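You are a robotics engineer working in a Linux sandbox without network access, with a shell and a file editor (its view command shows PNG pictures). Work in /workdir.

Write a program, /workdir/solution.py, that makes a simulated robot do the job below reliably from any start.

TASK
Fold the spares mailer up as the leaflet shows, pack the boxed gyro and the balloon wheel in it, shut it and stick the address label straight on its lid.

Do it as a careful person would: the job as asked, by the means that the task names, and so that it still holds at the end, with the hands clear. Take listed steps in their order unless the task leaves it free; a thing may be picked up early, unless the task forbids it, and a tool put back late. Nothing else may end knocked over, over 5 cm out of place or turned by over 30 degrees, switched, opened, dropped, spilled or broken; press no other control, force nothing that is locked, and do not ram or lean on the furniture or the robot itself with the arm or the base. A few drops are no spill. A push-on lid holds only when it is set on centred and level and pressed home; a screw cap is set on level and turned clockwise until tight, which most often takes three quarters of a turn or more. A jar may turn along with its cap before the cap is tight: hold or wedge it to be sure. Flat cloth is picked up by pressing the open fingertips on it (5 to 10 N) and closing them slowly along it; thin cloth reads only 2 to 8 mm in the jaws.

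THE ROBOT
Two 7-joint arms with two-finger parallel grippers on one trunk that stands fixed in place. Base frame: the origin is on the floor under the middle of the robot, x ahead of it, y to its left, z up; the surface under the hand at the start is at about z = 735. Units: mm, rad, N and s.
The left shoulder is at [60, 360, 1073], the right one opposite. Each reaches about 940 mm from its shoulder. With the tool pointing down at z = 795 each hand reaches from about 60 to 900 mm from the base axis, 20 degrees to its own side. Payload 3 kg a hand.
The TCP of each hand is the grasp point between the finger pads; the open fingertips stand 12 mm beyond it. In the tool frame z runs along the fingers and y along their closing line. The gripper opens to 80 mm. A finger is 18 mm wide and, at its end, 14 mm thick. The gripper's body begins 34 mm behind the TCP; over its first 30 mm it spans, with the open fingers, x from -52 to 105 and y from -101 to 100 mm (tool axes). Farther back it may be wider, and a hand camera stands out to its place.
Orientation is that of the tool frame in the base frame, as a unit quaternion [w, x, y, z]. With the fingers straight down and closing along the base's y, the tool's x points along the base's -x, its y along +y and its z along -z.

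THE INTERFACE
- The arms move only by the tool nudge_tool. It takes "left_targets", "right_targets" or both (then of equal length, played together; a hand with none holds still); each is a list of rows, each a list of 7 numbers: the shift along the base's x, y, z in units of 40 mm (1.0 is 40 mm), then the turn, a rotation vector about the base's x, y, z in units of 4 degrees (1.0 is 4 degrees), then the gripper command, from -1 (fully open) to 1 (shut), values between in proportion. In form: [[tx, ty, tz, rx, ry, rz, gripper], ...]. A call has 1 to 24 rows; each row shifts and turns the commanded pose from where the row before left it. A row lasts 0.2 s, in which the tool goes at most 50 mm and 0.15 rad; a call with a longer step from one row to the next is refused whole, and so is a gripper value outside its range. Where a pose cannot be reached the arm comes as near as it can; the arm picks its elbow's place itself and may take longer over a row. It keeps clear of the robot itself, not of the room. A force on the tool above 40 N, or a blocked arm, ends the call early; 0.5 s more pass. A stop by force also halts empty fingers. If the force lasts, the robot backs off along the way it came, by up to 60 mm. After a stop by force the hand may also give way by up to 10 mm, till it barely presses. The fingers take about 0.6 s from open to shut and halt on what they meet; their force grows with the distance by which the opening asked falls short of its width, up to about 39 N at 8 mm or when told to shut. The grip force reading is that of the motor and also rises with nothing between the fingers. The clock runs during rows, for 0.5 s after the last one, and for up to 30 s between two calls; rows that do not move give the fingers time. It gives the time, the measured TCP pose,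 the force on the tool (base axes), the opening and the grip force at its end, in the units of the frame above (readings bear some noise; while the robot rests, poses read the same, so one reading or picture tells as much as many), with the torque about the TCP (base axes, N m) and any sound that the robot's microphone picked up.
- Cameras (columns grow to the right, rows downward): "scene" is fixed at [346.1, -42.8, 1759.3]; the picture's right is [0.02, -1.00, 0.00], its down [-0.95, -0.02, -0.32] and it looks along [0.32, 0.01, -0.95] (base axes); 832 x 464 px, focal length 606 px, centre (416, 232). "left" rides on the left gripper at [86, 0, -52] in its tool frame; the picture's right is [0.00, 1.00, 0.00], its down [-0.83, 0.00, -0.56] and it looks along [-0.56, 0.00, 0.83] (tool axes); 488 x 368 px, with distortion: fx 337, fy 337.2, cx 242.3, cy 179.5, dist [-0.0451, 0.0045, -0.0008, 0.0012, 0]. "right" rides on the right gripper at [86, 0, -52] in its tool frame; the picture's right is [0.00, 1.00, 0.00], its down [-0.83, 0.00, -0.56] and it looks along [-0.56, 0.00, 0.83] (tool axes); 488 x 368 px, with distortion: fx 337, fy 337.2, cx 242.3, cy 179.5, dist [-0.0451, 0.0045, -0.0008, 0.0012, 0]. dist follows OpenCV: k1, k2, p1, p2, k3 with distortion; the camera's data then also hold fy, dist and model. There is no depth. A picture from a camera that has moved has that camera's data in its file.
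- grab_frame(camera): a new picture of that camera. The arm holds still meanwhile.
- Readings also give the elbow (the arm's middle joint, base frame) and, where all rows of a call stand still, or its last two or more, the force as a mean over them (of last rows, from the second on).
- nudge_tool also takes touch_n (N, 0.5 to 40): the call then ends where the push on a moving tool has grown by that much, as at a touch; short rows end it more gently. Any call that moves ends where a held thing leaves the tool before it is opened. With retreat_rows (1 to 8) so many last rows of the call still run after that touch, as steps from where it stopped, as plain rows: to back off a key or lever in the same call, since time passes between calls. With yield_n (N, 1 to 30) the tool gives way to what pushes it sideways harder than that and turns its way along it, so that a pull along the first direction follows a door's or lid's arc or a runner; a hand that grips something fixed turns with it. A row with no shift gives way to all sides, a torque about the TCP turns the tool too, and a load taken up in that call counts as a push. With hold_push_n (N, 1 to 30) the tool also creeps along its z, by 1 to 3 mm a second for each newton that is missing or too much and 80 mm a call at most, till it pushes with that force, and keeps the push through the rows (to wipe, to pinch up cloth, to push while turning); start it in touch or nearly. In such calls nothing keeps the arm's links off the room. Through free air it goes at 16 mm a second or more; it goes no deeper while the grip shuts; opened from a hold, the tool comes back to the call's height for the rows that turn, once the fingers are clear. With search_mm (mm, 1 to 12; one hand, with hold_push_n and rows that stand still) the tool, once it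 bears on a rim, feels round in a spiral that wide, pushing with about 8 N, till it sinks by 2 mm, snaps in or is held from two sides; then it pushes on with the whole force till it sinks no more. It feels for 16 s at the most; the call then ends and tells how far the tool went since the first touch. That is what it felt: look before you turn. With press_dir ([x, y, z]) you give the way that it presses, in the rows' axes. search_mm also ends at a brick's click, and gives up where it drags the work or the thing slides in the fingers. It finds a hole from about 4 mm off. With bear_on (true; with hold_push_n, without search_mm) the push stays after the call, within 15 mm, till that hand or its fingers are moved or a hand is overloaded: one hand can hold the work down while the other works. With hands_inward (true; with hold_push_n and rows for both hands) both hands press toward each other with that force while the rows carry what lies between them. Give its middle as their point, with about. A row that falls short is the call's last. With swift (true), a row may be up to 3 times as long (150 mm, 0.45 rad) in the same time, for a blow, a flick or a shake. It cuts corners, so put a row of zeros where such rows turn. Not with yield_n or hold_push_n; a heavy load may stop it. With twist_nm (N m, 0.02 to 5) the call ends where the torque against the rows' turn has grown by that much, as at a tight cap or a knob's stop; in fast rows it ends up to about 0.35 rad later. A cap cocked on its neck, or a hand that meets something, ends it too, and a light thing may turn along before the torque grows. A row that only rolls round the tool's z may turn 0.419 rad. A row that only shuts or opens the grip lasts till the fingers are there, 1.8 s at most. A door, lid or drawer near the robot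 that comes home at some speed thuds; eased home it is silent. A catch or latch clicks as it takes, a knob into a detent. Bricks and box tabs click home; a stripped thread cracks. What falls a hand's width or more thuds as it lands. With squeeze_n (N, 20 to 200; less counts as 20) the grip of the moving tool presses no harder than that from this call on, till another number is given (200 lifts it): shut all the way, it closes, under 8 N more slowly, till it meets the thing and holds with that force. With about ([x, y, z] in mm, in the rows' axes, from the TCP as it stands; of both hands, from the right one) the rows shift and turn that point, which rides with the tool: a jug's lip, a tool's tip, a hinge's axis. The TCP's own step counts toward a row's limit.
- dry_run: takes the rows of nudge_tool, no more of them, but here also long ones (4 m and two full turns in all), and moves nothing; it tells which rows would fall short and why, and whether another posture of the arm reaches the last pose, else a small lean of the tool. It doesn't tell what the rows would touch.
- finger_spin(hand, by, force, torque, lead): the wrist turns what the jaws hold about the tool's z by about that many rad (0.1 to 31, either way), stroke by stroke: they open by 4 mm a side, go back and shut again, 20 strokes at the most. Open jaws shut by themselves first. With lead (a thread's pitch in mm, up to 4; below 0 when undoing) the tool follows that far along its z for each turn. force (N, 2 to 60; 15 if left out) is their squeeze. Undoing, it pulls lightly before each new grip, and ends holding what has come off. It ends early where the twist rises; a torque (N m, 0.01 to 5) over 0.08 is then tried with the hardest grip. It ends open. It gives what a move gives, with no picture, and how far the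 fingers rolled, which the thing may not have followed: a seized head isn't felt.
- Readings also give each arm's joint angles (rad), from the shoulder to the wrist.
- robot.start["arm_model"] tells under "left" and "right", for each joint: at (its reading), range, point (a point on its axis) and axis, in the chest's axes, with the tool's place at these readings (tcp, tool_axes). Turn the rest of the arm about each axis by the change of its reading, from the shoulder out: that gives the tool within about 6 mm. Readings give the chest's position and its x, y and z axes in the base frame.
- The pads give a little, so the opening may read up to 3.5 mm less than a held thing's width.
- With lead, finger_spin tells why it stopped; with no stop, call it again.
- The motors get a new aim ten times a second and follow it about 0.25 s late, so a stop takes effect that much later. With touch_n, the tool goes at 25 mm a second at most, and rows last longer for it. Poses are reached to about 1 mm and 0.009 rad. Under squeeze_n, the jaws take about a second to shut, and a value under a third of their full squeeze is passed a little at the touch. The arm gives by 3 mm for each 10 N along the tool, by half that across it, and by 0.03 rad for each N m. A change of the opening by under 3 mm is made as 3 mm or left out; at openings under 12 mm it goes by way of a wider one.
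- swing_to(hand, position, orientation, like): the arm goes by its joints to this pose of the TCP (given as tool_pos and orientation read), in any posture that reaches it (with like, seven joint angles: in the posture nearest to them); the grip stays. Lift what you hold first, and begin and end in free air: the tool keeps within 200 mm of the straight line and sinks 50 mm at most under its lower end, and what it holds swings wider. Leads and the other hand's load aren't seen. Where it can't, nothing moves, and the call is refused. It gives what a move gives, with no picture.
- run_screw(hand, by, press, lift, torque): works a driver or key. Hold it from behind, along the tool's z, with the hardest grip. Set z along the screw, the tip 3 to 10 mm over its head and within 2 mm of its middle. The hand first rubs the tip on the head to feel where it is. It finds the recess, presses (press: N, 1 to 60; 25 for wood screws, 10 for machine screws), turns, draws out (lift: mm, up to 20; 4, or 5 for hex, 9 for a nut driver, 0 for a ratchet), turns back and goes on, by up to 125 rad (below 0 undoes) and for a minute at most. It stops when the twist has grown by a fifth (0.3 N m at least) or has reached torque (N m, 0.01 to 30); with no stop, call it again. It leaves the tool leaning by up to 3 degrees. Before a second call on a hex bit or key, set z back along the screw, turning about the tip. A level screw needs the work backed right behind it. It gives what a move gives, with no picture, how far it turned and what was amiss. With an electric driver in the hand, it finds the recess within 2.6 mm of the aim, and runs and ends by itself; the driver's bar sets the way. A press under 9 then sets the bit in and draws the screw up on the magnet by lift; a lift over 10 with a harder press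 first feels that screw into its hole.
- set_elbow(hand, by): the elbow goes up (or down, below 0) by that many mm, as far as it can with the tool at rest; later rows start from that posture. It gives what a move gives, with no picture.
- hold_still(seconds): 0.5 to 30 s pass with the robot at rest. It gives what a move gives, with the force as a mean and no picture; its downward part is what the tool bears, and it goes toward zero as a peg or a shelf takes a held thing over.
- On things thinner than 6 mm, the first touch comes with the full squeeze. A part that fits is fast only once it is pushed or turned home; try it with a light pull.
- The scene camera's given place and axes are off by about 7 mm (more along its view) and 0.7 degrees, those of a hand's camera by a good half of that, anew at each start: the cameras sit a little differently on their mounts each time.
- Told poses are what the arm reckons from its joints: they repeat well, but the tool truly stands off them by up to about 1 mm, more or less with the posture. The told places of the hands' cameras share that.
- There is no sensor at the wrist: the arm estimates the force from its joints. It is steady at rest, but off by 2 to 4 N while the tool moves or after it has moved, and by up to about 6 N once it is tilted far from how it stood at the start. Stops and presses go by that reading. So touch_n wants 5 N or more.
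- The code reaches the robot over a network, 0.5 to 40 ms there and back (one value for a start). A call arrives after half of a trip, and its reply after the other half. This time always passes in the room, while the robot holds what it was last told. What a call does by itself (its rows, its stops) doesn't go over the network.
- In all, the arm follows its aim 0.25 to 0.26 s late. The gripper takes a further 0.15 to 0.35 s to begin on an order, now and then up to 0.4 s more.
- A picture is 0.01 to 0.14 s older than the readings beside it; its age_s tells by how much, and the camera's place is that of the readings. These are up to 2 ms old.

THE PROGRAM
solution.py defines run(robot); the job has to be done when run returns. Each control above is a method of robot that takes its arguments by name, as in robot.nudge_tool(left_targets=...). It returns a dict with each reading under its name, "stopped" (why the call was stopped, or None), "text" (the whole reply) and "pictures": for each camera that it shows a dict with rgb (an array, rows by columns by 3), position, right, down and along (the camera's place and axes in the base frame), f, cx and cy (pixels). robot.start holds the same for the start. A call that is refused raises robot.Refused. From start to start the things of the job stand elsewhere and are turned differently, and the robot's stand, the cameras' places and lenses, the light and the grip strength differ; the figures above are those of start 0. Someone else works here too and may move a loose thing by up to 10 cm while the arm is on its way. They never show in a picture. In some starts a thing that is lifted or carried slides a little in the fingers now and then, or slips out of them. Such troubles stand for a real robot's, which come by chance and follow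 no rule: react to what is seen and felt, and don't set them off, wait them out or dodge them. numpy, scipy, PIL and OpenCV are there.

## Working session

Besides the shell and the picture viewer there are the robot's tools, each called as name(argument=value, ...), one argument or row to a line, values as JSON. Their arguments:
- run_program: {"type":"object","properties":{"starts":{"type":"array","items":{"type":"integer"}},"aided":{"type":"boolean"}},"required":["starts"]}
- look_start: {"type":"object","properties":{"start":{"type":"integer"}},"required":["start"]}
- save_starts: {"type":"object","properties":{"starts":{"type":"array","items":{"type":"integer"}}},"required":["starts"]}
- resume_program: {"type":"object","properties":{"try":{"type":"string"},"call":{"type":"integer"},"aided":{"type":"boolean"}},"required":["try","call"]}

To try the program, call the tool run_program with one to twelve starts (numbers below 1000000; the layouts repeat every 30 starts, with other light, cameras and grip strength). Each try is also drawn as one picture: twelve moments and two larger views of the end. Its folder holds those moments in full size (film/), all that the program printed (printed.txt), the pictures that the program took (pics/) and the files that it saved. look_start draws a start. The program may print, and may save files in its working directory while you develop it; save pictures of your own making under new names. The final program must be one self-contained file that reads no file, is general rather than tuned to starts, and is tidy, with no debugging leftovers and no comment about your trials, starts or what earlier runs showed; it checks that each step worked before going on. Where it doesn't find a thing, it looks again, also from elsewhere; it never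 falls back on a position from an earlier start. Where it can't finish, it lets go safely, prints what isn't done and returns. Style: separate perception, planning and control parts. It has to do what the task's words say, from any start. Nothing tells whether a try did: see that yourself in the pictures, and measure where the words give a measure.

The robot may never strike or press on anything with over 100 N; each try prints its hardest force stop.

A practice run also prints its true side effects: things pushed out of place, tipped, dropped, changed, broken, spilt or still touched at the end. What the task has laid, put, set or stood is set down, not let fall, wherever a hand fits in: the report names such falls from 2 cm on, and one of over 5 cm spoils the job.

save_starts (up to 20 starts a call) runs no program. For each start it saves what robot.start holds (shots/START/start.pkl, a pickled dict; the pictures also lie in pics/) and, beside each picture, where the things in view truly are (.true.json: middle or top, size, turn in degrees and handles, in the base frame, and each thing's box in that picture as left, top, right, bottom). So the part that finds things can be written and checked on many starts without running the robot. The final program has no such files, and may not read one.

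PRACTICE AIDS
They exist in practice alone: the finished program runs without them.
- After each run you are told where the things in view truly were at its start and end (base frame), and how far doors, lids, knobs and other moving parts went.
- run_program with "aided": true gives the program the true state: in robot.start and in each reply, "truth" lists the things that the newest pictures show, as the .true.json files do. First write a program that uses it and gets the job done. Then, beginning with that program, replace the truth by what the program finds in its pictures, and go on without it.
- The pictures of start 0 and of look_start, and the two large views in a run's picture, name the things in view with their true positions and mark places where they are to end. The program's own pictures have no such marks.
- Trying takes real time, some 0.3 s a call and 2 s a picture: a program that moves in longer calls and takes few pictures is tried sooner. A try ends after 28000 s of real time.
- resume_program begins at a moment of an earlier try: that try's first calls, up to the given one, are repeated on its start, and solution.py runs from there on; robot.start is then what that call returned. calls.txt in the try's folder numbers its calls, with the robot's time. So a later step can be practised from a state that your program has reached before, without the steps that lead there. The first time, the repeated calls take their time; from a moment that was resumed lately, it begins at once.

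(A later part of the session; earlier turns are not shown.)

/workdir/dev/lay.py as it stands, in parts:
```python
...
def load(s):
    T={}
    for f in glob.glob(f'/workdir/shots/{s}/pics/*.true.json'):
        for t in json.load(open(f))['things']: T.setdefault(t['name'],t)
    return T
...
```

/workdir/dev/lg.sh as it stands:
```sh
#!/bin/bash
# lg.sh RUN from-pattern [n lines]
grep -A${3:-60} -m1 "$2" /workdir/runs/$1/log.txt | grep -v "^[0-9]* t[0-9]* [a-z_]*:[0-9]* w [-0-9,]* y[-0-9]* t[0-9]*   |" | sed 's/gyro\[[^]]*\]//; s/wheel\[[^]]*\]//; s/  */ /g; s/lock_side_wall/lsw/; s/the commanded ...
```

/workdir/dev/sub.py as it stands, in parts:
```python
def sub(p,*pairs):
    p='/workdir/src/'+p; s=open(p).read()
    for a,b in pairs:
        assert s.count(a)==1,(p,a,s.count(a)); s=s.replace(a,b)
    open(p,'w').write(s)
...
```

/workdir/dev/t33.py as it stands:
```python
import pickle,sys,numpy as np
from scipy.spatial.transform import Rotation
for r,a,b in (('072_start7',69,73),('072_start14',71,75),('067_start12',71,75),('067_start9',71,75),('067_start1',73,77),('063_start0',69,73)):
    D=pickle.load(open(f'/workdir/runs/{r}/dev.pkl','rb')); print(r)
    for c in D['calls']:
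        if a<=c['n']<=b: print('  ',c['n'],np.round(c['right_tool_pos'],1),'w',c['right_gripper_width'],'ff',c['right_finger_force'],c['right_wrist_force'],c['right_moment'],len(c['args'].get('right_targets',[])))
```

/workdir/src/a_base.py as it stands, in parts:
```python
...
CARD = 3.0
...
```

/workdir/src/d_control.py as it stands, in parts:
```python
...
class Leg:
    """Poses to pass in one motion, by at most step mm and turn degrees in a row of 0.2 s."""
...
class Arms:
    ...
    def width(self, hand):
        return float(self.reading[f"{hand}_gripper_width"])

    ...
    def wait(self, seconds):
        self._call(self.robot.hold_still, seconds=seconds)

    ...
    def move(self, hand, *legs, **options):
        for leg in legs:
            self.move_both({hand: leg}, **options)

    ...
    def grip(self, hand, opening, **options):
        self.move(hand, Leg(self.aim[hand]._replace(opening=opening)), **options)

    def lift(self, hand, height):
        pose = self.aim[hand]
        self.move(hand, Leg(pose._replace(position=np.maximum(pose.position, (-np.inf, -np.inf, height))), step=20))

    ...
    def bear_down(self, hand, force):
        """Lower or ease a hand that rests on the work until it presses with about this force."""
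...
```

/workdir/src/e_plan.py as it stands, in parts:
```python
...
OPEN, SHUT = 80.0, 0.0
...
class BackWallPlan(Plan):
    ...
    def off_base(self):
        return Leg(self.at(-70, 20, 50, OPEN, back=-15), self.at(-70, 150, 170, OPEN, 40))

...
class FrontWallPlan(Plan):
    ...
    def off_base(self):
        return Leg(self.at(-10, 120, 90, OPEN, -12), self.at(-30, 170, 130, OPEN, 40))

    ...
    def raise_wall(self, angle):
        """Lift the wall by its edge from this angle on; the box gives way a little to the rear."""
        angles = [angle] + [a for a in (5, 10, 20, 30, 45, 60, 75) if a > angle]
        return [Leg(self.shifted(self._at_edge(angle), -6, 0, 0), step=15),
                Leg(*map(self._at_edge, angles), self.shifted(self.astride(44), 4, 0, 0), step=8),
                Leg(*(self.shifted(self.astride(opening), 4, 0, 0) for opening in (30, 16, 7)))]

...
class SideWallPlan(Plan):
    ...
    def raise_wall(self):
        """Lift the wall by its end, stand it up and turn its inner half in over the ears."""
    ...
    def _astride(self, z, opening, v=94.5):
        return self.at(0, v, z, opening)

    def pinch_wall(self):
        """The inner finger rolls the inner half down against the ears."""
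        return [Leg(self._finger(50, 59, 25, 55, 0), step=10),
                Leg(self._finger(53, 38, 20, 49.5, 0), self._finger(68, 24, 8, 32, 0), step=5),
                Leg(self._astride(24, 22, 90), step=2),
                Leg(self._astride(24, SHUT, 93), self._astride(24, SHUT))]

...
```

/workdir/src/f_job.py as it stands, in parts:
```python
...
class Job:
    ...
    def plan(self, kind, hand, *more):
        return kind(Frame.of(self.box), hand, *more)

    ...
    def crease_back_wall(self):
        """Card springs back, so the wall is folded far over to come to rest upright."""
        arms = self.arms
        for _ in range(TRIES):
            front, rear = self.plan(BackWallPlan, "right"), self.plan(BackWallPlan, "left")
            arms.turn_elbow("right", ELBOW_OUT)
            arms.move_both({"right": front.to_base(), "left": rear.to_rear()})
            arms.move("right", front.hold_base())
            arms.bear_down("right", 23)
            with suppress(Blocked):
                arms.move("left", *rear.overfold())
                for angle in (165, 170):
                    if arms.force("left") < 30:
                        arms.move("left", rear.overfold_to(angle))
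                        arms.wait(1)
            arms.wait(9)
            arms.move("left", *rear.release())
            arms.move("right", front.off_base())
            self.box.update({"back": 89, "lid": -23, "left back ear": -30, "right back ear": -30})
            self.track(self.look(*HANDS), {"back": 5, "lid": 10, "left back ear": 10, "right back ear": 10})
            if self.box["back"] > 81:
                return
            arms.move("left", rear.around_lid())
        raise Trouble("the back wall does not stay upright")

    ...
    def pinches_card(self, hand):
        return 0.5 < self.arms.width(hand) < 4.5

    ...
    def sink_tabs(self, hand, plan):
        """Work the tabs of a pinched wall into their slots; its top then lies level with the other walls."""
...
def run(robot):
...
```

```bash
cd /workdir; cat dev/hooks.py; for s in 7 2; do echo == $s; dev/lg.sh 072_start$s "== raising the front" 30 230; done
```

```text
# ---- dev hooks (practice only)
import pickle,base64,sys,traceback,time
np.set_printoptions(precision=1,suppress=True,linewidth=200)
_SH={'front wall':'F','back wall':'B','lid':'lid','left front ear':'LFe','right front ear':'RFe','left back ear':'LBe','right back ear':'RBe','left outer wall':'Lo','left wall top':'Lt','left inner wall':'Li','right outer wall':'Ro','right wall top':'Rt','right inner wall':'Ri','left lid wing':'Lw','right lid wing':'Rw','tuck flap':'T'}
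_D=dict(n=0,T={},log=[],pics=[],fits=[],states={},ang={},calls=[])
def _log(*a): _D['log'].append(' '.join(str(x) for x in a))
def _where():
    f=sys._getframe(2); out=[]
    while f:
        if isinstance(f.f_locals.get('self'),Job) and f.f_code.co_name!='<lambda>' and f.f_code.co_name[0] not in '<_': out.append('%s:%d'%(f.f_code.co_name,f.f_lineno-f.f_code.co_firstlineno))
        f=f.f_back
    return out[-1] if out else '-'
def _truth(r):
    for t in r.get('truth',[]): _D['T'][t['name']]=t
    return {t['name']:t for t in r.get('truth',[])}
def _start(r): return r.start if 'arm_model' in r.start else {**_RESUME['start'],**r.start}
class _Robot:
    def __init__(s,r): s.r=r; s.L={h:Linkage(_start(r),h) for h in HANDS}; s.start=_start(r); s.Refused=r.Refused; _truth(r.start)
    def __getattr__(s,n):
        def f(**k):
            r=getattr(s.r,n)(**k); _D['n']+=1; T=_truth(r)
            if n=='grab_frame': r['pictures'][k['camera']]['n']=_D['n']; return r
            if 'clock' not in r: return r
            m=T.get('spares mailer'); ang={_SH.get(x[14:],x[14:]):t['now'] for x,t in sorted(T.items()) if 'now' in t}
            ch=' '.join('%s=%.0f'%(a,v) for a,v in ang.items() if abs(v-_D['ang'].get(a,0))>1.5)
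            for a,v in ang.items():
                if abs(v-_D['ang'].get(a,0))>1.5: _D['ang'][a]=v
            it=' '.join('%s%s'%(x[-5:],[int(c) for c in T[x]['centre']]+[int(T[x]['yaw']+90),T[x]['tilt']]) for x in ('boxed gyro','balloon wheel','address label') if x in T and _D.get(x)!=(T[x]['centre'],T[x]['yaw']) and not _D.update({x:(T[x]['centre'],T[x]['yaw'])}))
            hs=[h for h in HANDS if h+'_targets' in k or k.get('hand')==h]
            _log('%d t%.0f %s %s'%(_D['n'],r['clock'],_where(),''.join(h[0] for h in hs) or 'w'),('%d,%d,%d y%g t%g'%(*m['centre'],m['yaw']+90,m['tilt'])) if m else '-',ch,it,'|',
                 ' '.join('%s%s w%.0f'%(h[0],str(np.round(r[h+'_wrist_force']).astype(int).tolist()).replace(' ',''),r[h+'_gripper_width'])+(' s%.0f'%s.L[h].forward(r[h+'_joint angles'])[1] if h in hs else '')+(' q6=%.2f'%r[h+'_joint angles'][5] if r[h+'_joint angles'][5]<0.35 else '') for h in HANDS),r.get('sound') or '',('STOP '+r['stopped'][:110]) if r['stopped'] else '')
            _D['last']=r; _D['calls'].append(dict(n=_D['n'],name=n,args=k,where=_where(),stopped=r['stopped'],**{x:r[x] for x in r if x.startswith(('left_','right_'))}))
            return r
        return f
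_vi=View.__init__
def _vinit(s,name,shot,mounts): _vi(s,name,shot,mounts); s.n=shot.get('n',0)
View.__init__=_vinit
_fi=Fit.__init__
def _finit(s,shape,guess,spread,views,reach=12.0,cameras=()):
    _fi(s,shape,guess,spread,views,reach,cameras)
    t=_D['T'].get({'mailer':'spares mailer'}.get(getattr(shape,'name',''),getattr(shape,'name','')))
    err=np.array([s.state['x']-t['centre'][0],s.state['y']-t['centre'][1],(s.state['yaw']-t['yaw'])%180-90]) if t and 'x' in s.state else None
    if not any(f.name=="<listcomp>" or "refits" in (f.line or "") for f in traceback.extract_stack()[-3:]): _log('   FIT',getattr(shape,'name',''),[v.n for v in views],'err',err,'sup %.2f n%d'%(s.support(),len(s.names)),' '.join('%s=%.1f(%.1f)'%(k,s.state[k],s.error[k]) for k in spread))
    _D['fits'].append(dict(n=_D['n'],shape=getattr(shape,'name',''),guess=dict(guess),spread=dict(spread),views=[(v.n,v.name) for v in views],reach=reach,state=dict(s.state),mounts={k:v.copy() for k,v in views[0].mounts.items()},truth=dict(_D['T'])))
Fit.__init__=_finit
_find=find
def find(shape,views,area,z=0.0):
    st,sc=search(shape,views,area,z); r=_find(shape,views,area,z); t=_D['T'].get(shape.name)
    _log('   FIND',shape.name,[v.n for v in views],'score %.2f'%sc,'none' if r is None else '')
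    if r is None and z==CARD and t and all(lo<c<hi for (lo,hi),c in zip(area,t['centre'])): _log('   MISSED IN BOX')
    return r
_fa=flap_angle
def flap_angle(state,flap,views):
    r=_fa(state,flap,views); _log('   FLAP',flap,r); return r
_steps=Job.steps
def _devsteps(job):
    out=[]; names=[n for n,_ in _steps(job)]
    first=names.index(_RESUME['step']) if _RESUME else 0
    if _RESUME:
        job.__dict__.update({k:(Frame(*v) if k=='station' and v else v) for k,v in _RESUME['job'].items()}); job.arms.aim={h:Pose(*p) for h,p in _RESUME['aim'].items()}
        _D['n']=_RESUME['n']; job.arms.reading=dict(job.arms.reading)
    for name,step in _steps(job)[first:]:
        def go(name=name,step=step):
            if name==_STOP: raise Trouble('dev stop')
            _log('==',name,'after call',_D['n'])
            _D['states'][name]=pickle.dumps(dict(step=name,n=_D['n'],start={k:job.arms.robot.start[k] for k in ('arm_model','chest position','chest axes')},aim={h:tuple(p) for h,p in job.arms.aim.items()},job={k:((v.origin,v.axes) if k=='station' and v else v) for k,v in job.__dict__.items() if k!='arms'}))
            step()
        out.append((name,go))
    return out
Job.steps=_devsteps
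_run=run
def run(robot):
    try: _run(_Robot(robot))
    except Exception: _log(traceback.format_exc()); print(traceback.format_exc()[-400:])
    r=_D.get('last')
    if r: _log('END',_D['ang'],[(r[h+'_elbow'],r[h+'_joint angles']) for h in HANDS])
    open('log.txt','w').write('\n'.join(_D['log'])+'\n'); pickle.dump(dict(fits=_D['fits'],states=_D['states'],calls=_D['calls']),open('dev.pkl','wb'))
== 7
== raising the front wall after call 64
65 t117 raise_front_wall:6 lr 525,-118,748 y3 t0 | l[0,0,0] w80 s8 r[0,0,0] w44 s59 
66 t119 raise_front_wall:7 l 525,-119,748 y3 t0 | l[-5,6,18] w80 s7 r[0,0,0] w44 
67 t120 raise_front_wall:8 l 525,-119,748 y3 t0 | l[-6,6,25] w80 s7 r[0,0,0] w44 
68 t121 raise_front_wall:10 r 525,-119,748 y3 t0 | l[-6,7,26] w80 r[1,0,2] w44 s60 
69 t125 raise_front_wall:10 r 530,-119,748 y4 t0 F=64 | l[0,1,22] w80 r[-5,1,0] w44 s65 
70 t127 raise_front_wall:10 r 530,-119,748 y4 t0 F=81 | l[1,2,22] w80 r[-4,0,-1] w8 s65 
71 t129 raise_front_wall:11 l 540,-121,749 y2 t1 B=85 F=73 | l[0,1,0] w80 s6 r[0,1,1] w8 
72 t135 raise_front_wall:12 r 540,-121,749 y2 t1 | l[0,1,0] w80 r[-1,1,1] w8 s64 
73 t136 raise_front_wall:17 r 543,-120,753 y3 t5 F=41 | l[0,1,0] w80 r[-1,0,2] w40 s64 
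74 t138 raise_front_wall:17 r 543,-120,748 y4 t0 | l[0,0,0] w80 r[-1,2,0] w80 s65 
75 t140 raise_front_wall:19 lr 543,-120,748 y4 t0 | l[-1,0,0] w80 s4 r[-1,1,0] w80 s59 
79 t145 raise_front_wall:6 lr 543,-120,748 y4 t0 | l[0,1,1] w80 s10 r[-1,2,0] w44 s55 
80 t147 raise_front_wall:7 l 543,-121,748 y4 t0 | l[-4,4,16] w80 s10 r[-1,2,0] w44 
81 t148 raise_front_wall:8 l 543,-121,748 y4 t0 | l[-7,8,26] w80 s10 r[-1,2,0] w44 
82 t149 raise_front_wall:10 r 543,-121,748 y4 t0 | l[-7,7,25] w80 r[-2,1,0] w44 s55 
83 t152 raise_front_wall:10 r 545,-121,748 y4 t0 F=67 | l[-4,5,25] w80 r[-3,2,2] w44 s62 
84 t153 raise_front_wall:10 r 545,-122,748 y4 t0 F=86 | l[-3,5,24] w80 r[-6,1,3] w8 s61 
85 t156 raise_front_wall:11 l 557,-122,750 y3 t1 B=82 F=74 | l[1,0,-1] w80 s9 r[-1,3,1] w8 
86 t161 raise_front_wall:12 r 557,-122,750 y3 t1 | l[0,0,-1] w80 r[-1,3,1] w8 s61 
87 t162 raise_front_wall:17 r 559,-122,752 y4 t4 F=45 RBe=-31 | l[1,0,-1] w80 r[-1,1,-1] w40 s61 
88 t164 raise_front_wall:17 r 559,-122,748 y4 t0 | l[1,1,0] w80 r[-1,2,1] w80 s62 
89 t166 raise_front_wall:19 lr 559,-122,748 y4 t0 | l[0,0,0] w80 s6 r[-2,2,0] w80 s55 
93 t171 raise_front_wall:6 lr 559,-122,748 y4 t0 F=43 | l[1,1,0] w80 s13 r[1,-1,2] w44 s51 
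94 t173 raise_front_wall:7 l 560,-122,748 y4 t0 | l[-5,4,18] w80 s13 r[1,-2,1] w44 
95 t174 raise_front_wall:8 l 560,-122,748 y4 t0 | l[-7,6,25] w80 s13 r[1,-2,1] w44 
96 t175 raise_front_wall:8 l 560,-122,748 y4 t0 | l[-8,7,27] w80 s13 r[1,-1,1] w44 
97 t176 raise_front_wall:10 r 560,-122,748 y4 t0 | l[-8,6,27] w80 r[-1,1,1] w44 s52 
98 t178 raise_front_wall:10 r 561,-123,748 y4 t0 F=70 | l[-6,6,27] w80 r[-4,3,3] w44 s58 
== 2
== raising the front wall after call 66
67 t118 raise_front_wall:6 lr 534,-24,748 y2 t0 | l[-2,-1,0] w80 s11 r[2,0,1] w44 s53 
68 t120 raise_front_wall:7 l 534,-24,748 y2 t0 | l[-7,3,16] w80 s11 r[2,0,1] w44 
69 t121 raise_front_wall:8 l 534,-24,748 y2 t0 | l[-10,5,26] w80 s11 r[2,0,1] w44 
70 t122 raise_front_wall:10 r 535,-24,748 y2 t0 | l[-11,6,26] w80 r[1,0,1] w44 s54 
71 t126 raise_front_wall:10 r 539,-25,748 y3 t0 F=65 | l[-3,1,22] w80 r[-4,-1,1] w45 s62 
72 t128 raise_front_wall:10 r 539,-25,748 y3 t0 F=84 | l[-2,1,22] w80 r[-5,-2,2] w7 s61 
73 t130 raise_front_wall:11 l 551,-26,749 y2 t1 B=87 F=72 | l[-2,0,0] w80 s7 r[-1,-1,3] w9 
74 t136 raise_front_wall:12 r 551,-26,749 y2 t1 | l[-2,-1,0] w80 r[-1,0,3] w9 s61 
75 t137 raise_front_wall:17 r 554,-26,753 y3 t4 F=43 | l[-2,0,0] w80 r[-1,0,2] w40 s62 
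76 t138 raise_front_wall:17 r 554,-26,749 y3 t0 | l[-3,0,0] w80 r[0,0,1] w80 s62 
77 t140 raise_front_wall:19 lr 554,-26,749 y3 t0 | l[-1,-1,-2] w80 s2 r[1,-1,1] w80 s55 
81 t162 raise_front_wall:6 lr 554,-26,749 y3 t0 B=85 | l[-3,-1,-1] w80 s16 r[1,0,0] w44 s49 
82 t164 raise_front_wall:7 l 554,-26,748 y3 t0 | l[-6,2,17] w80 s15 r[2,0,-1] w44 
83 t165 raise_front_wall:8 l 554,-26,748 y3 t0 | l[-8,4,25] w80 s15 r[2,0,0] w44 
84 t166 raise_front_wall:8 l 554,-26,748 y3 t0 | l[-10,5,29] w80 s15 r[2,0,-1] w44 
85 t167 raise_front_wall:10 r 554,-26,748 y3 t0 | l[-10,5,30] w80 r[1,-1,0] w44 s50 
86 t170 raise_front_wall:10 r 555,-26,748 y3 t0 F=71 | l[-8,3,28] w80 r[-3,-1,1] w44 s60 
87 t171 raise_front_wall:10 r 555,-26,748 y3 t0 F=90 | l[-7,3,28] w80 r[-3,0,0] w8 s60 
88 t174 raise_front_wall:11 l 571,-26,750 y4 t1 F=71 | l[-3,1,0] w80 s12 r[0,0,1] w9 
89 t175 raise_front_wall:12 r 560,-27,749 y3 t1 B=83 F=90 | l[-2,1,0] w80 r[1,-1,2] w3 s60 
90 t177 raise_front_wall:15 r 533,-23,750 y-1 t1 | l[-2,1,0] w80 r[1,-2,3] w3 s59 
91 t178 raise_front_wall:15 r 533,-23,749 y-1 t0 | l[-2,1,0] w80 r[0,0,4] w3 s59 
92 t179 raise_front_wall:15 r 533,-23,748 y-1 t0 | l[-2,1,0] w80 r[-2,-4,15] w3 s59 
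== taking it in the left hand after call 92
93 t182 hold_for_right_side:1 l 533,-23,748 y-1 t0 | l[-2,1,1] w40 s24 r[-1,-4,14] w3 
94 t183 hold_for_right_side:1 l 532,-23,748 y0 t0 | l[-1,0,1] w2 s24 r[-2,-4,15] w3 
95 t184 hold_for_right_side:1 r 532,-23,749 y0 t0 | l[-3,0,2] w3 r[0,-1,1] w40 s59 
96 t186 hold_for_right_side:1 r 532,-23,748 y-1 t0 | l[-2,2,4] w2 r[1,1,0] w80 s59 
97 t186 hold_for_right_side:2 l 532,-23,749 y-1 t0 | l[-1,0,1] w2 s24 r[0,0,0] w80 
```

```bash
cd /workdir; python3 dev/t33.py; for r in 063_start0 067_start12 067_start9; do echo == $r; dev/lg.sh $r "== raising the front" 16 230; done
```

```text
072_start7
   69 [ 473.9 -188.7  792.4] w 44.2 ff 1.7 [-4.7, 0.6, 0.1] [-0.22, -0.08, 0.15] 17
   70 [ 473.2 -188.4  792.4] w 8.2 ff 2.0 [-4.1, 0.3, -0.8] [-0.2, 0.03, 0.18] 3
   71 [ 474.8 -188.5  792.2] w 8.4 ff 6.2 [-0.5, 1.1, 1.1] [-0.09, -0.27, -0.01] 0
   72 [ 474.9 -188.5  792.2] w 8.4 ff 5.5 [-1.0, 0.8, 1.0] [-0.09, -0.27, -0.01] 1
   73 [ 470.8 -189.1  790.1] w 40.3 ff 0.2 [-1.2, -0.1, 2.4] [0.1, -0.13, 0.09] 1
072_start14
   71 [ 479.9 -122.   793.7] w 44.5 ff 2.4 [-6.4, -2.5, 3.5] [0.18, -0.04, 0.03] 17
   72 [ 480.2 -121.5  792.4] w 8.5 ff 1.9 [-4.3, -1.2, 0.8] [0.02, -0.14, 0.13] 3
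   73 [ 481.5 -121.7  792.3] w 9.4 ff 7.6 [-1.5, -0.2, 0.6] [-0.27, -0.31, -0.02] 0
   74 [ 481.5 -121.6  792.7] w 2.9 ff 28.3 [-2.3, -0.7, 1.3] [-0.06, -0.25, 0.05] 1
   75 [ 472.9 -116.5  792.8] w 2.9 ff 28.4 [-0.5, 0.2, 0.0] [-0.14, -0.16, 0.05] 2
067_start12
   71 [ 479.9 -149.9  794.6] w 44.8 ff 3.2 [-5.4, -1.4, 7.6] [0.11, 0.12, 0.13] 17
   72 [ 480.9 -149.7  792.2] w 16.3 ff 1.6 [-4.5, 0.1, 1.4] [0.29, -0.16, 0.04] 1
   73 [ 482.  -150.1  792.2] w 16.3 ff 2.0 [0.4, 2.7, 1.3] [-0.04, -0.22, 0.01] 0
   74 [ 481.6 -149.6  792.2] w 8.6 ff 8.2 [0.8, 1.4, 1.7] [0.08, -0.24, -0.06] 1
   75 [ 477.  -150.   789.6] w 40.6 ff 0.1 [0.3, 0.2, 0.1] [0.26, -0.08, -0.06] 1
067_start9
   71 [489.9   7.2 791.7] w 44.2 ff 1.3 [-4.6, -2.3, 0.9] [0.14, -0.24, 0.17] 17
   72 [488.9   7.8 792. ] w 16.6 ff 2.0 [-5.3, -1.1, 0.6] [0.32, -0.2, 0.25] 1
   73 [490.2   7.3 790.6] w 15.8 ff 1.7 [-0.7, 1.5, 0.3] [-0.09, -0.25, 0.06] 0
   74 [490.4   7.1 790.9] w 2.9 ff 18.3 [-0.3, 1.9, 0.1] [0.09, -0.26, 0.05] 1
   75 [480.9  11.2 791.1] w 2.9 ff 18.5 [-1.3, 0.0, 1.0] [0.25, -0.47, 0.0] 2
067_start1
   73 [ 483.8 -134.7  792.5] w 44.4 ff 1.6 [-2.9, -0.8, -0.3] [0.05, 0.03, 0.11] 17
   74 [ 483.  -134.   792.7] w 17.0 ff 1.9 [-4.1, -0.6, -0.1] [0.14, -0.01, 0.06] 1
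   75 [ 484.8 -134.1  791.6] w 15.9 ff 2.6 [-0.2, -0.5, -0.2] [0.06, -0.04, -0.01] 0
   76 [ 484.5 -134.2  792.7] w 2.8 ff 31.8 [1.4, -1.1, 2.3] [-0.14, -0.2, -0.05] 1
   77 [ 475.4 -124.8  792.8] w 2.8 ff 31.8 [0.8, -1.9, 2.7] [0.13, -0.25, -0.25] 2
063_start0
   69 [542.4 -85.7 812. ] w 44.6 ff 2.2 [-5.2, -2.0, 0.9] [0.08, 0.11, 0.32] 13
   70 [543.8 -85.8 791.5] w 44.3 ff 1.1 [-2.6, -0.7, 0.1] [0.02, 0.04, 0.17] 4
   71 [544.1 -85.8 791.3] w 44.3 ff 2.0 [-3.0, 0.8, 0.3] [0.03, 0.05, 0.12] 0
   72 [547.1 -84.9 792.6] w 2.9 ff 39.2 [3.2, 2.6, 2.1] [-0.03, -0.35, 0.27] 1
   73 [546.2 -85.6 792.7] w 2.9 ff 38.6 [0.5, 0.2, 4.2] [-0.23, -0.08, 0.15] 0
== 063_start0
== raising the front wall after call 64
65 t113 raise_front_wall:4 lr 591,-13,749 y7 t0 | l[-1,0,1] w80 s11 r[0,-2,1] w44 s56 
66 t115 raise_front_wall:5 l 591,-13,748 y7 t0 | l[-6,2,19] w80 s11 r[0,-2,1] w44 
67 t116 raise_front_wall:6 l 592,-13,748 y7 t0 | l[-7,3,21] w80 s11 r[0,-2,1] w44 
68 t117 raise_front_wall:7 r 592,-13,748 y7 t0 | l[-8,3,22] w80 r[0,-1,0] w44 s57 
69 t120 raise_front_wall:7 r 596,-13,748 y8 t0 F=65 | l[1,0,18] w80 r[-5,-2,1] w45 s56 
70 t122 raise_front_wall:7 r 596,-13,748 y8 t0 F=63 | l[0,0,19] w80 r[-3,-1,0] w44 s62 
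71 t122 raise_front_wall:8 l 596,-13,748 y8 t0 | l[2,0,14] w80 s11 r[-3,1,0] w44 
72 t124 raise_front_wall:9 r 595,-14,748 y8 t0 B=87 F=90 | l[0,0,14] w80 r[3,3,2] w3 s62 
73 t126 raise_front_wall:11 l 594,-15,749 y7 t0 | l[-1,0,1] w80 s9 r[0,0,4] w3 
74 t127 raise_front_wall:13 r 585,-10,748 y0 t0 F=91 | l[0,0,0] w80 r[0,-3,5] w3 s62 
75 t128 raise_front_wall:13 r 585,-9,748 y0 t0 | l[0,0,0] w80 r[0,-2,9] w3 s62 
76 t129 raise_front_wall:13 r 585,-9,748 y0 t0 | l[0,0,0] w80 r[-1,-4,14] w3 s62 
== taking it in the left hand after call 76
77 t132 hold_for_right_side:1 l 585,-9,748 y0 t0 | l[1,0,1] w40 s20 r[-1,-4,14] w3 
78 t133 hold_for_right_side:1 l 585,-9,748 y1 t0 | l[1,0,0] w2 s20 r[-1,-3,14] w3 
79 t134 hold_for_right_side:1 r 585,-9,749 y1 t0 | l[-1,0,1] w2 r[-1,0,0] w40 s62 
== 067_start12
== raising the front wall after call 65
66 t119 raise_front_wall:6 lr 528,-79,748 y4 t0 | l[-1,0,0] w80 s9 r[-2,2,0] w44 s59 
67 t121 raise_front_wall:7 l 529,-79,748 y4 t0 | l[-7,3,18] w80 s9 r[0,2,0] w44 
68 t122 raise_front_wall:8 l 529,-79,748 y4 t0 | l[-7,4,25] w80 s9 r[0,2,0] w44 
69 t122 raise_front_wall:8 l 529,-79,748 y4 t0 | l[-8,4,27] w80 s9 r[0,2,0] w44 
70 t123 raise_front_wall:10 r 529,-79,748 y4 t0 | l[-7,4,26] w80 r[0,1,2] w44 s60 
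71 t127 raise_front_wall:10 r 533,-79,748 y5 t0 F=66 | l[-1,1,25] w80 r[-5,-1,8] w45 s66 
72 t128 raise_front_wall:10 r 533,-79,748 y5 t0 F=81 | l[-2,1,25] w80 r[-4,0,1] w16 s66 
73 t131 raise_front_wall:11 l 551,-74,752 y8 t3 B=87 F=55 | l[-2,0,-1] w80 s6 r[0,3,1] w16 
74 t136 raise_front_wall:12 r 545,-79,750 y4 t1 F=72 | l[-2,0,-1] w80 r[1,1,2] w9 s66 
75 t138 raise_front_wall:17 r 549,-78,753 y5 t4 B=84 F=40 | l[-2,0,-1] w80 r[0,0,0] w41 s66 
76 t140 raise_front_wall:17 r 550,-78,748 y5 t0 | l[-2,0,0] w80 r[1,2,0] w80 s66 
77 t142 raise_front_wall:19 lr 550,-78,748 y5 t0 | l[-2,-1,0] w80 s3 r[1,1,0] w80 s61 
81 t148 raise_front_wall:6 lr 550,-78,748 y5 t0 | l[-1,0,2] w80 s12 r[-1,1,1] w44 s56 
82 t149 raise_front_wall:7 l 550,-78,748 y5 t0 | l[-7,6,19] w80 s12 r[0,2,1] w44 
83 t150 raise_front_wall:8 l 550,-78,748 y5 t0 | l[-9,7,26] w80 s12 r[0,2,1] w44 
== 067_start9
== raising the front wall after call 65
66 t112 raise_front_wall:4 r 540,77,748 y3 t0 | l[1,0,-2] w80 r[-2,1,0] w80 s59 
67 t117 raise_front_wall:6 lr 540,77,748 y3 t0 | l[2,1,0] w80 s13 r[-2,0,0] w44 s53 
68 t119 raise_front_wall:7 l 540,77,748 y3 t0 | l[-6,6,21] w80 s13 r[-2,0,0] w44 
69 t120 raise_front_wall:8 l 540,77,748 y2 t0 | l[-8,7,26] w80 s13 r[-2,0,0] w44 
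70 t121 raise_front_wall:10 r 540,77,748 y2 t0 | l[-7,6,26] w80 r[-2,-1,1] w44 s54 
71 t125 raise_front_wall:10 r 544,76,748 y4 t0 F=66 | l[1,4,23] w80 r[-5,-2,1] w44 s64 
72 t126 raise_front_wall:10 r 544,76,748 y4 t0 F=80 | l[1,4,23] w80 r[-5,-1,1] w17 s64 
73 t129 raise_front_wall:11 l 563,77,753 y4 t4 B=84 F=53 | l[0,2,-2] w80 s4 r[-1,2,0] w16 
74 t134 raise_front_wall:12 r 544,74,750 y2 t2 F=89 | l[0,2,-2] w80 r[0,2,0] w3 s64 
75 t135 raise_front_wall:15 r 537,76,750 y0 t2 | l[0,1,-2] w80 r[-1,0,1] w3 s63 
76 t136 raise_front_wall:15 r 537,76,749 y0 t1 | l[0,1,-2] w80 r[-2,0,2] w3 s63 
77 t137 raise_front_wall:15 r 538,76,748 y0 t0 F=91 | l[0,2,-1] w80 r[-3,-2,7] w3 s64 
78 t138 raise_front_wall:15 r 538,76,748 y0 t0 | l[0,2,-1] w80 r[-4,-4,15] w3 s64 
== taking it in the left hand after call 78
79 t141 hold_for_right_side:1 l 538,76,748 y0 t0 | l[0,0,-2] w40 s17 r[-3,-1,14] w3 
80 t142 hold_for_right_side:1 l 537,77,748 y0 t0 B=82 | l[2,0,-1] w2 s18 r[-2,-1,13] w3 
```

```bash
cd /workdir; for r in 072_start4 072_start6; do echo == $r; dev/lg.sh $r "== locking the left" 62 190; done
```

```text
== 072_start4
== locking the left wall after call 185
186 t337 lsw:2 l 650,-198,748 y-1 t0 | l[0,1,0] w80 s23 r[0,-3,14] w3 
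187 t339 lsw:3 l 650,-198,748 y-1 t0 | l[-1,1,-1] w0 s18 r[0,-3,14] w3 
188 t342 lsw:3 l 650,-198,748 y-1 t0 | l[-2,8,2] w0 s18 r[1,-2,13] w3 
189 t346 lsw:3 l 650,-199,748 y-1 t0 Li=24 Lo=11 Lt=41 | l[0,4,0] w0 s32 r[0,-3,14] w3 
190 t348 lsw:3 l 650,-199,748 y-1 t0 Li=16 Lo=59 Lt=29 | l[-2,3,-1] w0 s32 r[0,-2,14] w3 
191 t351 lsw:3 l 650,-198,748 y-1 t0 Lo=72 | l[-1,2,-2] w80 s32 r[0,-2,13] w3 
192 t353 lsw:3 l 650,-198,748 y-1 t0 Li=25 Lo=88 Lt=58 | l[1,0,2] w61 s32 r[0,-2,14] w3 
193 t354 lsw:7 l 650,-198,748 y-1 t0 Li=21 Lo=90 Lt=71 | l[-1,2,1] w56 s32 r[0,-3,14] w3 
194 t357 lsw:7 l 650,-199,748 y-1 t0 LBe=96 Li=49 Lt=98 | l[-2,1,1] w32 s23 r[1,1,1] w3 STOP stopped in row 6 (left hand): the held thing left the tool; 
195 t358 lsw:7 r 651,-198,748 y-1 t0 LFe=96 | l[-1,2,0] w32 r[0,-4,13] w3 s64 
196 t358 lsw:7 l 651,-198,748 y-1 t0 | l[-1,3,0] w32 s23 r[0,-5,13] w3 
197 t360 lsw:7 l 650,-197,749 y-1 t0 Li=60 | l[-1,0,-2] w23 s19 r[0,-2,13] w3 
198 t361 lsw:7 l 651,-196,749 y-1 t0 LBe=90 LFe=90 Li=76 Lo=89 Lt=88 | l[-3,-1,1] w19 s19 r[2,2,11] w3 
199 t362 lsw:9 l 650,-195,748 y0 t0 Li=37 Lo=51 Lt=56 | l[-2,2,-1] w60 s19 r[1,2,11] w3 
200 t364 lsw:11 l 650,-195,749 y0 t0 | l[-1,1,0] w80 s20 r[1,2,12] w3 
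203 t368 lsw:15 l 650,-195,749 y0 t0 | l[-1,0,0] w80 s48 q6=0.32 r[0,1,12] w3 
204 t371 lsw:15 l 651,-197,749 y0 t0 Lo=90 | l[-2,4,-1] w60 s26 r[1,0,14] w3 
205 t372 lsw:7 l 651,-197,748 y0 t0 Lt=58 | l[-1,4,1] w56 s22 r[1,-1,13] w3 
206 t374 lsw:7 l 651,-199,748 y-1 t0 Li=59 Lt=90 | l[0,4,3] w31 s11 r[1,-3,12] w3 
207 t375 lsw:7 l 651,-198,749 y-1 t0 Li=65 Lt=96 | l[-1,2,-3] w22 s8 r[0,-3,13] w3 
208 t377 lsw:7 l 651,-196,749 y-1 t0 Li=93 Lt=76 | l[-2,0,0] w16 s8 r[2,-1,12] w3 
209 t378 lsw:9 l 651,-196,748 y0 t0 Li=45 Lo=52 Lt=56 | l[-1,2,-2] w60 s8 r[1,-1,11] w3 
210 t380 lsw:11 l 650,-196,748 y0 t0 | l[0,1,-1] w80 s11 r[1,-1,12] w3 
213 t383 lsw:15 l 650,-196,748 y0 t0 | l[-1,0,-1] w80 s38 r[0,-1,12] w3 
214 t387 lsw:15 l 650,-196,749 y0 t0 LFe=91 Lo=90 | l[-1,3,-1] w60 s17 r[0,0,13] w3 
215 t388 lsw:7 l 651,-197,748 y0 t0 | l[-1,4,-1] w56 s13 r[0,-1,12] w3 
216 t390 lsw:7 l 652,-200,748 y-1 t0 Li=66 Lo=88 Lt=85 | l[-1,3,2] w30 s3 r[0,-4,13] w3 
217 t392 lsw:7 l 651,-198,748 y-1 t0 Li=79 Lt=82 | l[-1,0,0] w22 s-1 r[0,-2,13] w3 
218 t393 lsw:7 l 651,-198,748 y-1 t0 Li=102 Lo=90 Lt=71 | l[0,0,2] w13 s-1 r[0,-2,12] w3 
219 t394 lsw:8 r 651,-198,748 y-1 t0 Li=104 | l[-3,2,4] w12 r[0,-3,15] w3 s64 
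220 t394 lsw:8 l 651,-197,748 y-1 t0 LFe=89 Li=83 Lo=88 Lt=73 | l[-2,0,-1] w37 s7 r[-2,-4,16] w3 
221 t400 lsw:8 l 650,-195,748 y0 t0 Li=81 Lt=85 | l[-2,-11,14] w39 s-3 r[1,3,13] w3 
222 t401 lsw:8 l 650,-194,748 y0 t0 Li=85 Lt=82 | l[-1,-13,14] w39 s-4 r[1,4,14] w3 
223 t404 lsw:8 l 650,-192,748 y0 t0 Li=103 Lt=71 | l[-4,-15,12] w39 s-8 r[3,8,14] w3 
224 t406 lsw:8 l 650,-192,748 y0 t0 | l[-6,-9,17] w36 s-2 r[4,8,13] w3 
225 t408 lsw:8 l 650,-192,748 y0 t0 | l[-9,-6,25] w36 s-1 r[4,8,12] w3 
226 t408 lsw:8 l 650,-192,748 y0 t0 Li=101 | l[-10,-4,27] w36 s-1 r[4,8,12] w3 
227 t409 lsw:8 l 650,-192,748 y0 t0 | l[-11,-4,29] w36 s-1 r[5,8,12] w3 
228 t411 lsw:8 w 650,-192,748 y0 t0 Lt=74 | l[-10,-4,28] w36 r[4,8,12] w3 
229 t412 lsw:8 r 650,-192,748 y0 t0 Li=99 | l[-10,-4,28] w36 r[3,7,15] w3 s63 
230 t413 lsw:8 l 650,-193,748 y0 t0 | l[-1,2,-1] w36 s7 r[1,5,17] w3 
231 t419 lsw:8 l 651,-193,748 y0 t0 Lo=90 Lt=71 | l[-8,6,24] w37 s-3 r[3,4,16] w3 
232 t420 lsw:8 l 651,-193,748 y0 t0 | l[-2,0,19] w38 s-4 r[3,4,16] w3 
233 t423 lsw:8 l 650,-192,748 y0 t0 Li=103 | l[2,-14,12] w39 s-8 r[3,6,16] w3 
234 t425 lsw:8 l 650,-192,748 y1 t0 | l[-6,-8,18] w36 s-2 r[4,6,15] w3 
235 t426 lsw:8 l 650,-192,748 y1 t0 | l[-7,-5,25] w36 s-1 r[4,7,15] w3 
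236 t427 lsw:8 l 650,-192,748 y1 t0 Li=101 | l[-8,-5,27] w36 s-1 r[4,7,15] w3 
237 t428 lsw:8 l 650,-192,748 y1 t0 | l[-8,-4,29] w36 s-1 r[4,7,14] w3 
238 t430 lsw:8 w 650,-192,748 y1 t0 Lt=73 | l[-8,-4,28] w36 r[4,7,15] w3 
239 t431 lsw:8 l 650,-192,748 y0 t0 | l[-1,2,-2] w36 s7 r[2,5,16] w3 
240 t437 lsw:8 l 650,-193,748 y0 t0 Lt=71 | l[-6,6,23] w37 s-3 r[4,4,16] w3 
241 t438 lsw:8 l 650,-193,748 y0 t0 | l[-5,4,21] w37 s-4 r[4,4,16] w3 
242 t441 lsw:8 l 650,-192,748 y1 t0 Li=103 | l[1,-13,12] w38 s-8 r[2,7,16] w3 
243 t443 lsw:8 l 650,-192,748 y1 t0 | l[-7,-9,20] w36 s-1 r[2,7,15] w3 
244 t444 lsw:8 l 650,-192,748 y1 t0 Li=102 | l[-8,-7,26] w36 s-1 r[3,7,15] w3 
245 t445 lsw:8 l 650,-192,748 y1 t0 | l[-9,-6,28] w36 s-1 r[3,7,15] w3 
246 t447 lsw:8 w 650,-192,748 y1 t0 Lt=73 | l[-8,-6,28] w36 r[3,7,15] w3 
247 t449 lsw:9 l 650,-192,748 y1 t0 | l[-1,1,-1] w60 s-1 r[1,6,17] w3 
248 t451 lsw:11 l 650,-193,748 y0 t0 Li=59 Lt=55 | l[-1,1,-1] w80 s3 r[0,4,18] w3 
== 072_start6
== locking the left wall after call 200
201 t365 lsw:2 l 651,-197,748 y0 t0 | l[1,-1,0] w80 s21 r[1,-5,10] w3 
202 t367 lsw:3 l 651,-197,748 y0 t0 | l[1,0,-1] w0 s16 r[0,-5,11] w3 
203 t369 lsw:3 l 651,-197,748 y0 t0 | l[-2,6,2] w0 s16 r[1,-5,10] w3 
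204 t374 lsw:3 l 652,-197,748 y-1 t0 Li=51 Lo=11 Lt=17 | l[-2,4,-3] w0 s31 r[1,-6,10] w3 
205 t376 lsw:3 l 652,-197,748 y-1 t0 Li=36 Lo=60 Lt=11 | l[0,2,-2] w0 s30 r[1,-6,11] w3 
206 t378 lsw:3 l 652,-197,748 y-1 t0 Li=40 Lo=70 | l[1,1,-2] w80 s31 r[1,-6,11] w3 
207 t381 lsw:3 l 652,-197,748 y-1 t0 Li=69 Lo=89 Lt=18 | l[0,0,-1] w61 s31 r[1,-6,11] w3 
208 t382 lsw:7 l 652,-197,748 y0 t0 Li=79 Lo=90 | l[0,0,0] w56 s31 r[1,-6,11] w3 
209 t384 lsw:7 l 652,-198,748 y-1 t0 LFe=94 Li=134 Lt=14 | l[0,4,1] w30 s22 r[0,-6,11] w3 
210 t387 lsw:7 l 652,-196,749 y0 t0 LBe=90 LFe=90 Li=137 Lt=19 | l[-2,-1,-1] w23 s19 r[2,-3,11] w3 
211 t388 lsw:7 l 651,-195,749 y0 t0 Li=133 Lt=32 | l[-1,-3,-2] w17 s19 r[2,-2,11] w3 
212 t390 lsw:9 l 651,-195,748 y0 t0 Li=77 Lo=51 Lt=14 | l[-1,1,-1] w60 s18 r[3,0,11] w3 
213 t391 lsw:11 l 651,-195,748 y0 t0 | l[1,-1,-1] w80 s20 r[1,-1,11] w3 
216 t395 lsw:15 l 651,-195,748 y0 t0 | l[-1,2,-4] w80 s48 q6=0.32 r[2,-1,10] w3 
217 t399 lsw:15 l 652,-196,749 y0 t0 Lo=90 | l[-1,2,-5] w60 s26 r[2,-2,10] w3 
218 t400 lsw:7 l 652,-196,748 y0 t0 Li=83 | l[0,2,-1] w56 s22 r[1,-4,11] w3 
219 t402 lsw:7 l 652,-198,749 y-1 t0 Li=126 Lt=22 | l[0,1,-1] w31 s12 r[1,-2,-1] w3 STOP stopped in row 6 (left hand): the held thing left the tool; 
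220 t404 lsw:7 r 652,-198,748 y-1 t0 | l[-1,2,-2] w32 r[3,-4,10] w3 s63 
221 t404 lsw:7 l 652,-198,749 y-1 t0 Lo=89 | l[-2,2,-3] w32 s12 r[3,-4,9] w3 
222 t405 lsw:7 l 651,-197,749 y0 t0 Li=134 Lo=90 | l[0,-1,-3] w23 s9 r[2,-4,9] w3 
223 t406 lsw:7 l 651,-196,748 y0 t0 Li=132 Lt=35 | l[0,-3,-2] w15 s9 r[2,-3,10] w3 
224 t408 lsw:9 l 651,-196,748 y0 t0 Li=78 Lo=52 Lt=15 | l[1,0,-1] w60 s9 r[2,-3,11] w3 
225 t410 lsw:11 l 650,-196,748 y0 t0 | l[-1,-1,-2] w80 s11 r[1,-3,10] w3 
228 t414 lsw:15 l 650,-195,748 y0 t0 | l[0,-1,-3] w80 s37 r[0,-4,10] w3 
229 t417 lsw:15 l 650,-196,749 y0 t0 Lo=90 | l[0,2,-4] w60 s17 r[1,-2,11] w3 
230 t418 lsw:7 l 650,-196,748 y0 t0 Li=81 | l[-2,5,0] w56 s13 r[1,-3,11] w3 
231 t421 lsw:7 l 651,-198,748 y-1 t0 Li=124 Lo=88 Lt=24 | l[1,1,-1] w32 s2 r[0,-1,2] w3 STOP stopped in row 6 (left hand): the held thing left the tool; 
232 t422 lsw:7 r 651,-198,748 y-1 t0 | l[1,1,-2] w32 r[0,-5,12] w3 s63 
233 t423 lsw:7 l 651,-198,748 y-1 t0 | l[1,1,-2] w32 s2 r[0,-5,12] w3 
234 t424 lsw:7 l 650,-197,748 y0 t0 Li=134 Lo=90 | l[1,-1,-2] w21 s-1 r[0,-4,12] w3 
235 t425 lsw:7 l 650,-196,748 y0 t0 Li=131 Lt=38 | l[-1,-3,0] w14 s-1 r[0,-2,11] w3 
236 t427 lsw:9 l 650,-196,748 y0 t0 Li=78 Lo=52 Lt=17 | l[0,0,0] w60 s-1 r[0,-2,12] w3 
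237 t428 lsw:11 l 650,-196,748 y0 t0 | l[-2,-1,-2] w80 s3 r[1,-3,10] w3 
240 t432 lsw:15 l 650,-196,748 y0 t0 | l[-1,0,-4] w80 s24 r[2,-2,11] w3 
241 t436 lsw:15 l 650,-197,749 y0 t0 Lo=89 | l[0,3,-4] w61 s9 r[2,-2,12] w3 
242 t437 give_up:4 l 650,-197,748 y0 t0 Lo=75 | l[0,2,-3] w80 s9 r[2,-2,12] w3 
243 t439 give_up:5 l 650,-197,748 y0 t0 | l[0,0,-3] w80 s5 r[2,-2,12] w3 
244 t441 give_up:4 r 632,-197,748 y0 t0 | l[0,0,-2] w80 r[0,-2,1] w42 s62 
245 t444 give_up:5 r 632,-197,748 y0 t0 | l[-1,0,-3] w80 r[2,-2,-1] w42 s62 
END {'B': 91.3, 'F': 90.6, 'lid': -22.3, 'LBe': 90.0, 'RBe': 89.7, 'RFe': 89.6, 'Ri': 86.5, 'Ro': 89.9, 'Rt': 93.9, 'Lo': 75.1, 'LFe': 90.1, 'Li': 77.9, 'Lt': 16.9} [([268.9, 232.9, 1288.9],
```

```bash
cd /workdir; cat > dev/t34.py <<'E'
import pickle,sys,glob,numpy as np
for d in sorted(glob.glob('/workdir/runs/0[67][0-9]_*/dev.pkl')):
    r=d.split('/')[-2]
    if r<'066': continue
    D=pickle.load(open(d,'rb')); C=D.get('calls',[])
    for i,c in enumerate(C):
        for h in ('left','right'):
            t=c['args'].get(h+'_targets')
            if t and c['where'].startswith('lock_side') and t[-1][6]==1 and i and 15<C[i-1][h+'_gripper_width']<30:
                print(r,h[0],c['n'],'rows',len(t),'w %.1f->%.1f->%.1f'%tuple(C[j][h+'_gripper_width'] for j in (i-1,i,i+1)),'ff %.1f->%.1f->%.1f'%tuple(C[j][h+'_finger_force'] for j in (i-1,i,i+1)),'next',[k[0] for k in C[i+1]['args'] if 'targets' in k])
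E
python3 dev/t34.py
```

```text
066_start19 r 120 rows 2 w 21.7->8.9->36.1 ff 7.0->41.0->0.3 next ['r']
066_start19 l 180 rows 2 w 21.8->8.9->8.9 ff 7.1->41.1->40.9 next ['r']
066_start33 r 136 rows 2 w 22.5->9.0->9.0 ff 1.6->32.0->31.7 next ['l']
066_start33 l 196 rows 2 w 21.5->9.0->9.0 ff 4.8->32.0->32.2 next ['r']
067_start1 r 126 rows 2 w 21.9->9.4->36.8 ff 1.6->31.9->0.9 next ['r']
067_start1 l 185 rows 2 w 22.3->9.2->36.6 ff 1.0->32.3->1.0 next ['l']
067_start26 r 123 rows 2 w 23.7->11.5->10.4 ff 3.8->23.8->17.1 next ['l']
067_start26 l 185 rows 2 w 22.9->10.0->36.3 ff 5.7->17.8->0.9 next ['l']
067_start28 r 121 rows 2 w 21.4->11.5->9.4 ff 4.5->26.7->26.3 next ['l']
067_start28 l 181 rows 2 w 22.3->13.1->36.6 ff 9.6->23.4->0.6 next ['l']
067_start33 r 120 rows 2 w 22.5->10.5->9.2 ff 5.4->26.2->23.5 next ['l']
067_start33 l 180 rows 2 w 22.2->9.0->36.2 ff 1.5->32.1->0.7 next ['l']
067_start52 r 136 rows 2 w 22.0->9.1->36.5 ff 1.1->40.6->0.3 next ['r']
067_start52 l 199 rows 2 w 22.0->8.7->36.1 ff 5.4->41.0->1.0 next ['l']
067_start9 r 121 rows 2 w 23.0->9.8->36.0 ff 4.7->39.0->0.9 next ['r']
067_start9 l 179 rows 2 w 22.3->8.9->8.9 ff 2.0->44.1->44.3 next ['r']
068_start26 l 185 rows 2 w 22.6->11.5->36.6 ff 3.5->22.7->0.8 next ['l']
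069_start26 l 183 rows 2 w 22.2->8.9->36.3 ff 1.0->27.3->0.7 next ['l']
070_start26 l 184 rows 2 w 22.6->10.7->59.9 ff 1.5->26.3->0.1 next ['l']
071_start26 l 184 rows 2 w 22.6->9.6->59.9 ff 1.2->26.5->0.1 next ['l']
071_start26 l 194 rows 2 w 22.6->8.9->35.9 ff 0.3->27.5->1.0 next ['l']
072_start10 r 152 rows 2 w 22.7->11.2->9.7 ff 3.9->27.9->21.4 next ['l']
072_start10 l 215 rows 2 w 22.0->9.0->9.0 ff 0.7->36.1->36.0 next ['r']
072_start14 r 124 rows 2 w 23.3->14.0->60.5 ff 4.4->24.0->0.1 next ['r']
072_start14 r 134 rows 2 w 22.4->10.0->36.1 ff 0.6->27.8->1.0 next ['r']
072_start14 l 194 rows 2 w 22.5->12.3->9.0 ff 1.5->28.0->28.2 next ['r']
072_start2 r 138 rows 2 w 22.9->13.2->11.3 ff 3.8->20.6->15.8 next ['l']
072_start2 l 199 rows 2 w 22.3->15.8->60.3 ff 1.2->23.4->0.1 next ['l']
072_start2 l 209 rows 2 w 22.5->9.0->9.0 ff 0.7->23.8->24.0 next ['r']
072_start4 r 124 rows 2 w 22.5->14.4->60.0 ff 2.1->22.1->0.0 next ['r']
072_start4 r 136 rows 2 w 20.7->10.8->36.3 ff 1.5->21.5->1.0 next ['r']
072_start4 l 198 rows 2 w 23.4->18.9->60.3 ff 3.7->18.6->0.0 next ['l']
072_start4 l 208 rows 2 w 22.2->15.6->60.0 ff 3.3->17.8->0.1 next ['l']
072_start4 l 218 rows 2 w 22.5->13.2->12.3 ff 0.9->21.9->22.1 next ['r']
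072_start6 r 142 rows 2 w 22.6->18.1->59.9 ff 1.7->21.7->0.0 next ['r']
072_start6 r 152 rows 2 w 22.2->12.6->9.2 ff 0.5->21.5->21.7 next ['l']
072_start6 l 211 rows 2 w 23.3->16.6->59.9 ff 5.1->22.0->0.1 next ['l']
072_start6 l 223 rows 2 w 22.6->15.2->60.3 ff 1.7->20.6->0.0 next ['l']
072_start6 l 235 rows 2 w 20.7->14.1->59.6 ff 3.1->21.6->0.1 next ['l']
072_start8 r 155 rows 2 w 22.7->9.0->9.0 ff 2.2->37.6->37.9 next ['l']
072_start8 l 214 rows 2 w 23.0->9.6->36.8 ff 3.7->37.9->0.6 next ['l']
```

```bash
cd /workdir/dev; cat > /tmp/e1.py <<'E'
from sub import *
sub('e_plan.py',
 ('for opening in (30, 16, 7)))]','for opening in (30, 16)))]'),
 ('''                Leg(self._astride(24, 22, 90), step=2),
                Leg(self._astride(24, SHUT, 93), self._astride(24, SHUT))]''',
  '''                Leg(self._astride(24, 22, 90), self._astride(18, 22, 90), step=2),
                Leg(self._astride(18, SHUT, 93), self._astride(18, SHUT))]'''))
sub('d_control.py',
 ('''    def lift(self, hand, height):''','''    def pinch(self, hand, layers):
        """Shut the jaws on so many layers of card, and tell how wide they stay beyond that.

        They are slow against springy card and may halt early on it, so they get time and a second run.
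        """
        for again in (False, True):
            if again:
                self.grip(hand, self.width(hand) + 6)
            self.grip(hand, SHUT)
            for _ in range(4):
                gap = self.width(hand) - layers * CARD
                if gap < 1.2:
                    return gap
                self.wait(1)
        return self.width(hand) - layers * CARD

    def lift(self, hand, height):'''))
sub('f_job.py',
 ('''            with suppress(Blocked):
                arms.move("right", *lifter.raise_wall(angle))
            arms.move("left", holder.off_base())
            arms.grip("right", SHUT)
            if self.pinches_card("right"):''','''            with suppress(Blocked):
                arms.move("right", *lifter.raise_wall(angle))
                arms.bear_down("left", 14)
                arms.pinch("right", 1)
            arms.move("left", holder.off_base())
            if self.pinches_card("right"):'''),
 ('''        return 0.5 < self.arms.width(hand) < 4.5''','''        return -2.5 < self.arms.pinch(hand, 1) < 1.5'''),
 ('''            with suppress(Blocked):
                arms.move(hand, *plan.pinch_wall())
            sunk = 7 < arms.width(hand) < 14 and self.sink_tabs(hand, plan)
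''','''            sunk = False
            with suppress(Blocked):
                arms.move(hand, *plan.pinch_wall())
                sunk = -2 < arms.pinch(hand, 3) < 6 and self.sink_tabs(hand, plan)
'''))
E
cat sub.py; python3 /tmp/e1.py 2>&1 | tail -3 || true; cp /tmp/e1.py e1.py; python3 e1.py; rm e1.py; cd ..; grep -n "def pinch" src/*.py
```

```text
def sub(p,*pairs):
    p='/workdir/src/'+p; s=open(p).read()
    for a,b in pairs:
        assert s.count(a)==1,(p,a,s.count(a)); s=s.replace(a,b)
    open(p,'w').write(s)
def cut(p,a,b,new=''):
    p='/workdir/src/'+p; s=open(p).read(); i=s.index(a); j=s.index(b,i) if b else len(s); open(p,'w').write(s[:i]+new+s[j:])
  File "/tmp/e1.py", line 1, in <module>
    from sub import *
ModuleNotFoundError: No module named 'sub'
src/d_control.py:140:    def pinch(self, hand, layers):
src/e_plan.py:321:    def pinch_wall(self):
src/e_plan.py:395:    def pinch_flap(self, rise):
src/e_plan.py:422:    def pinch_wing(self, lower=0):
src/f_job.py:205:    def pinches_card(self, hand):
```

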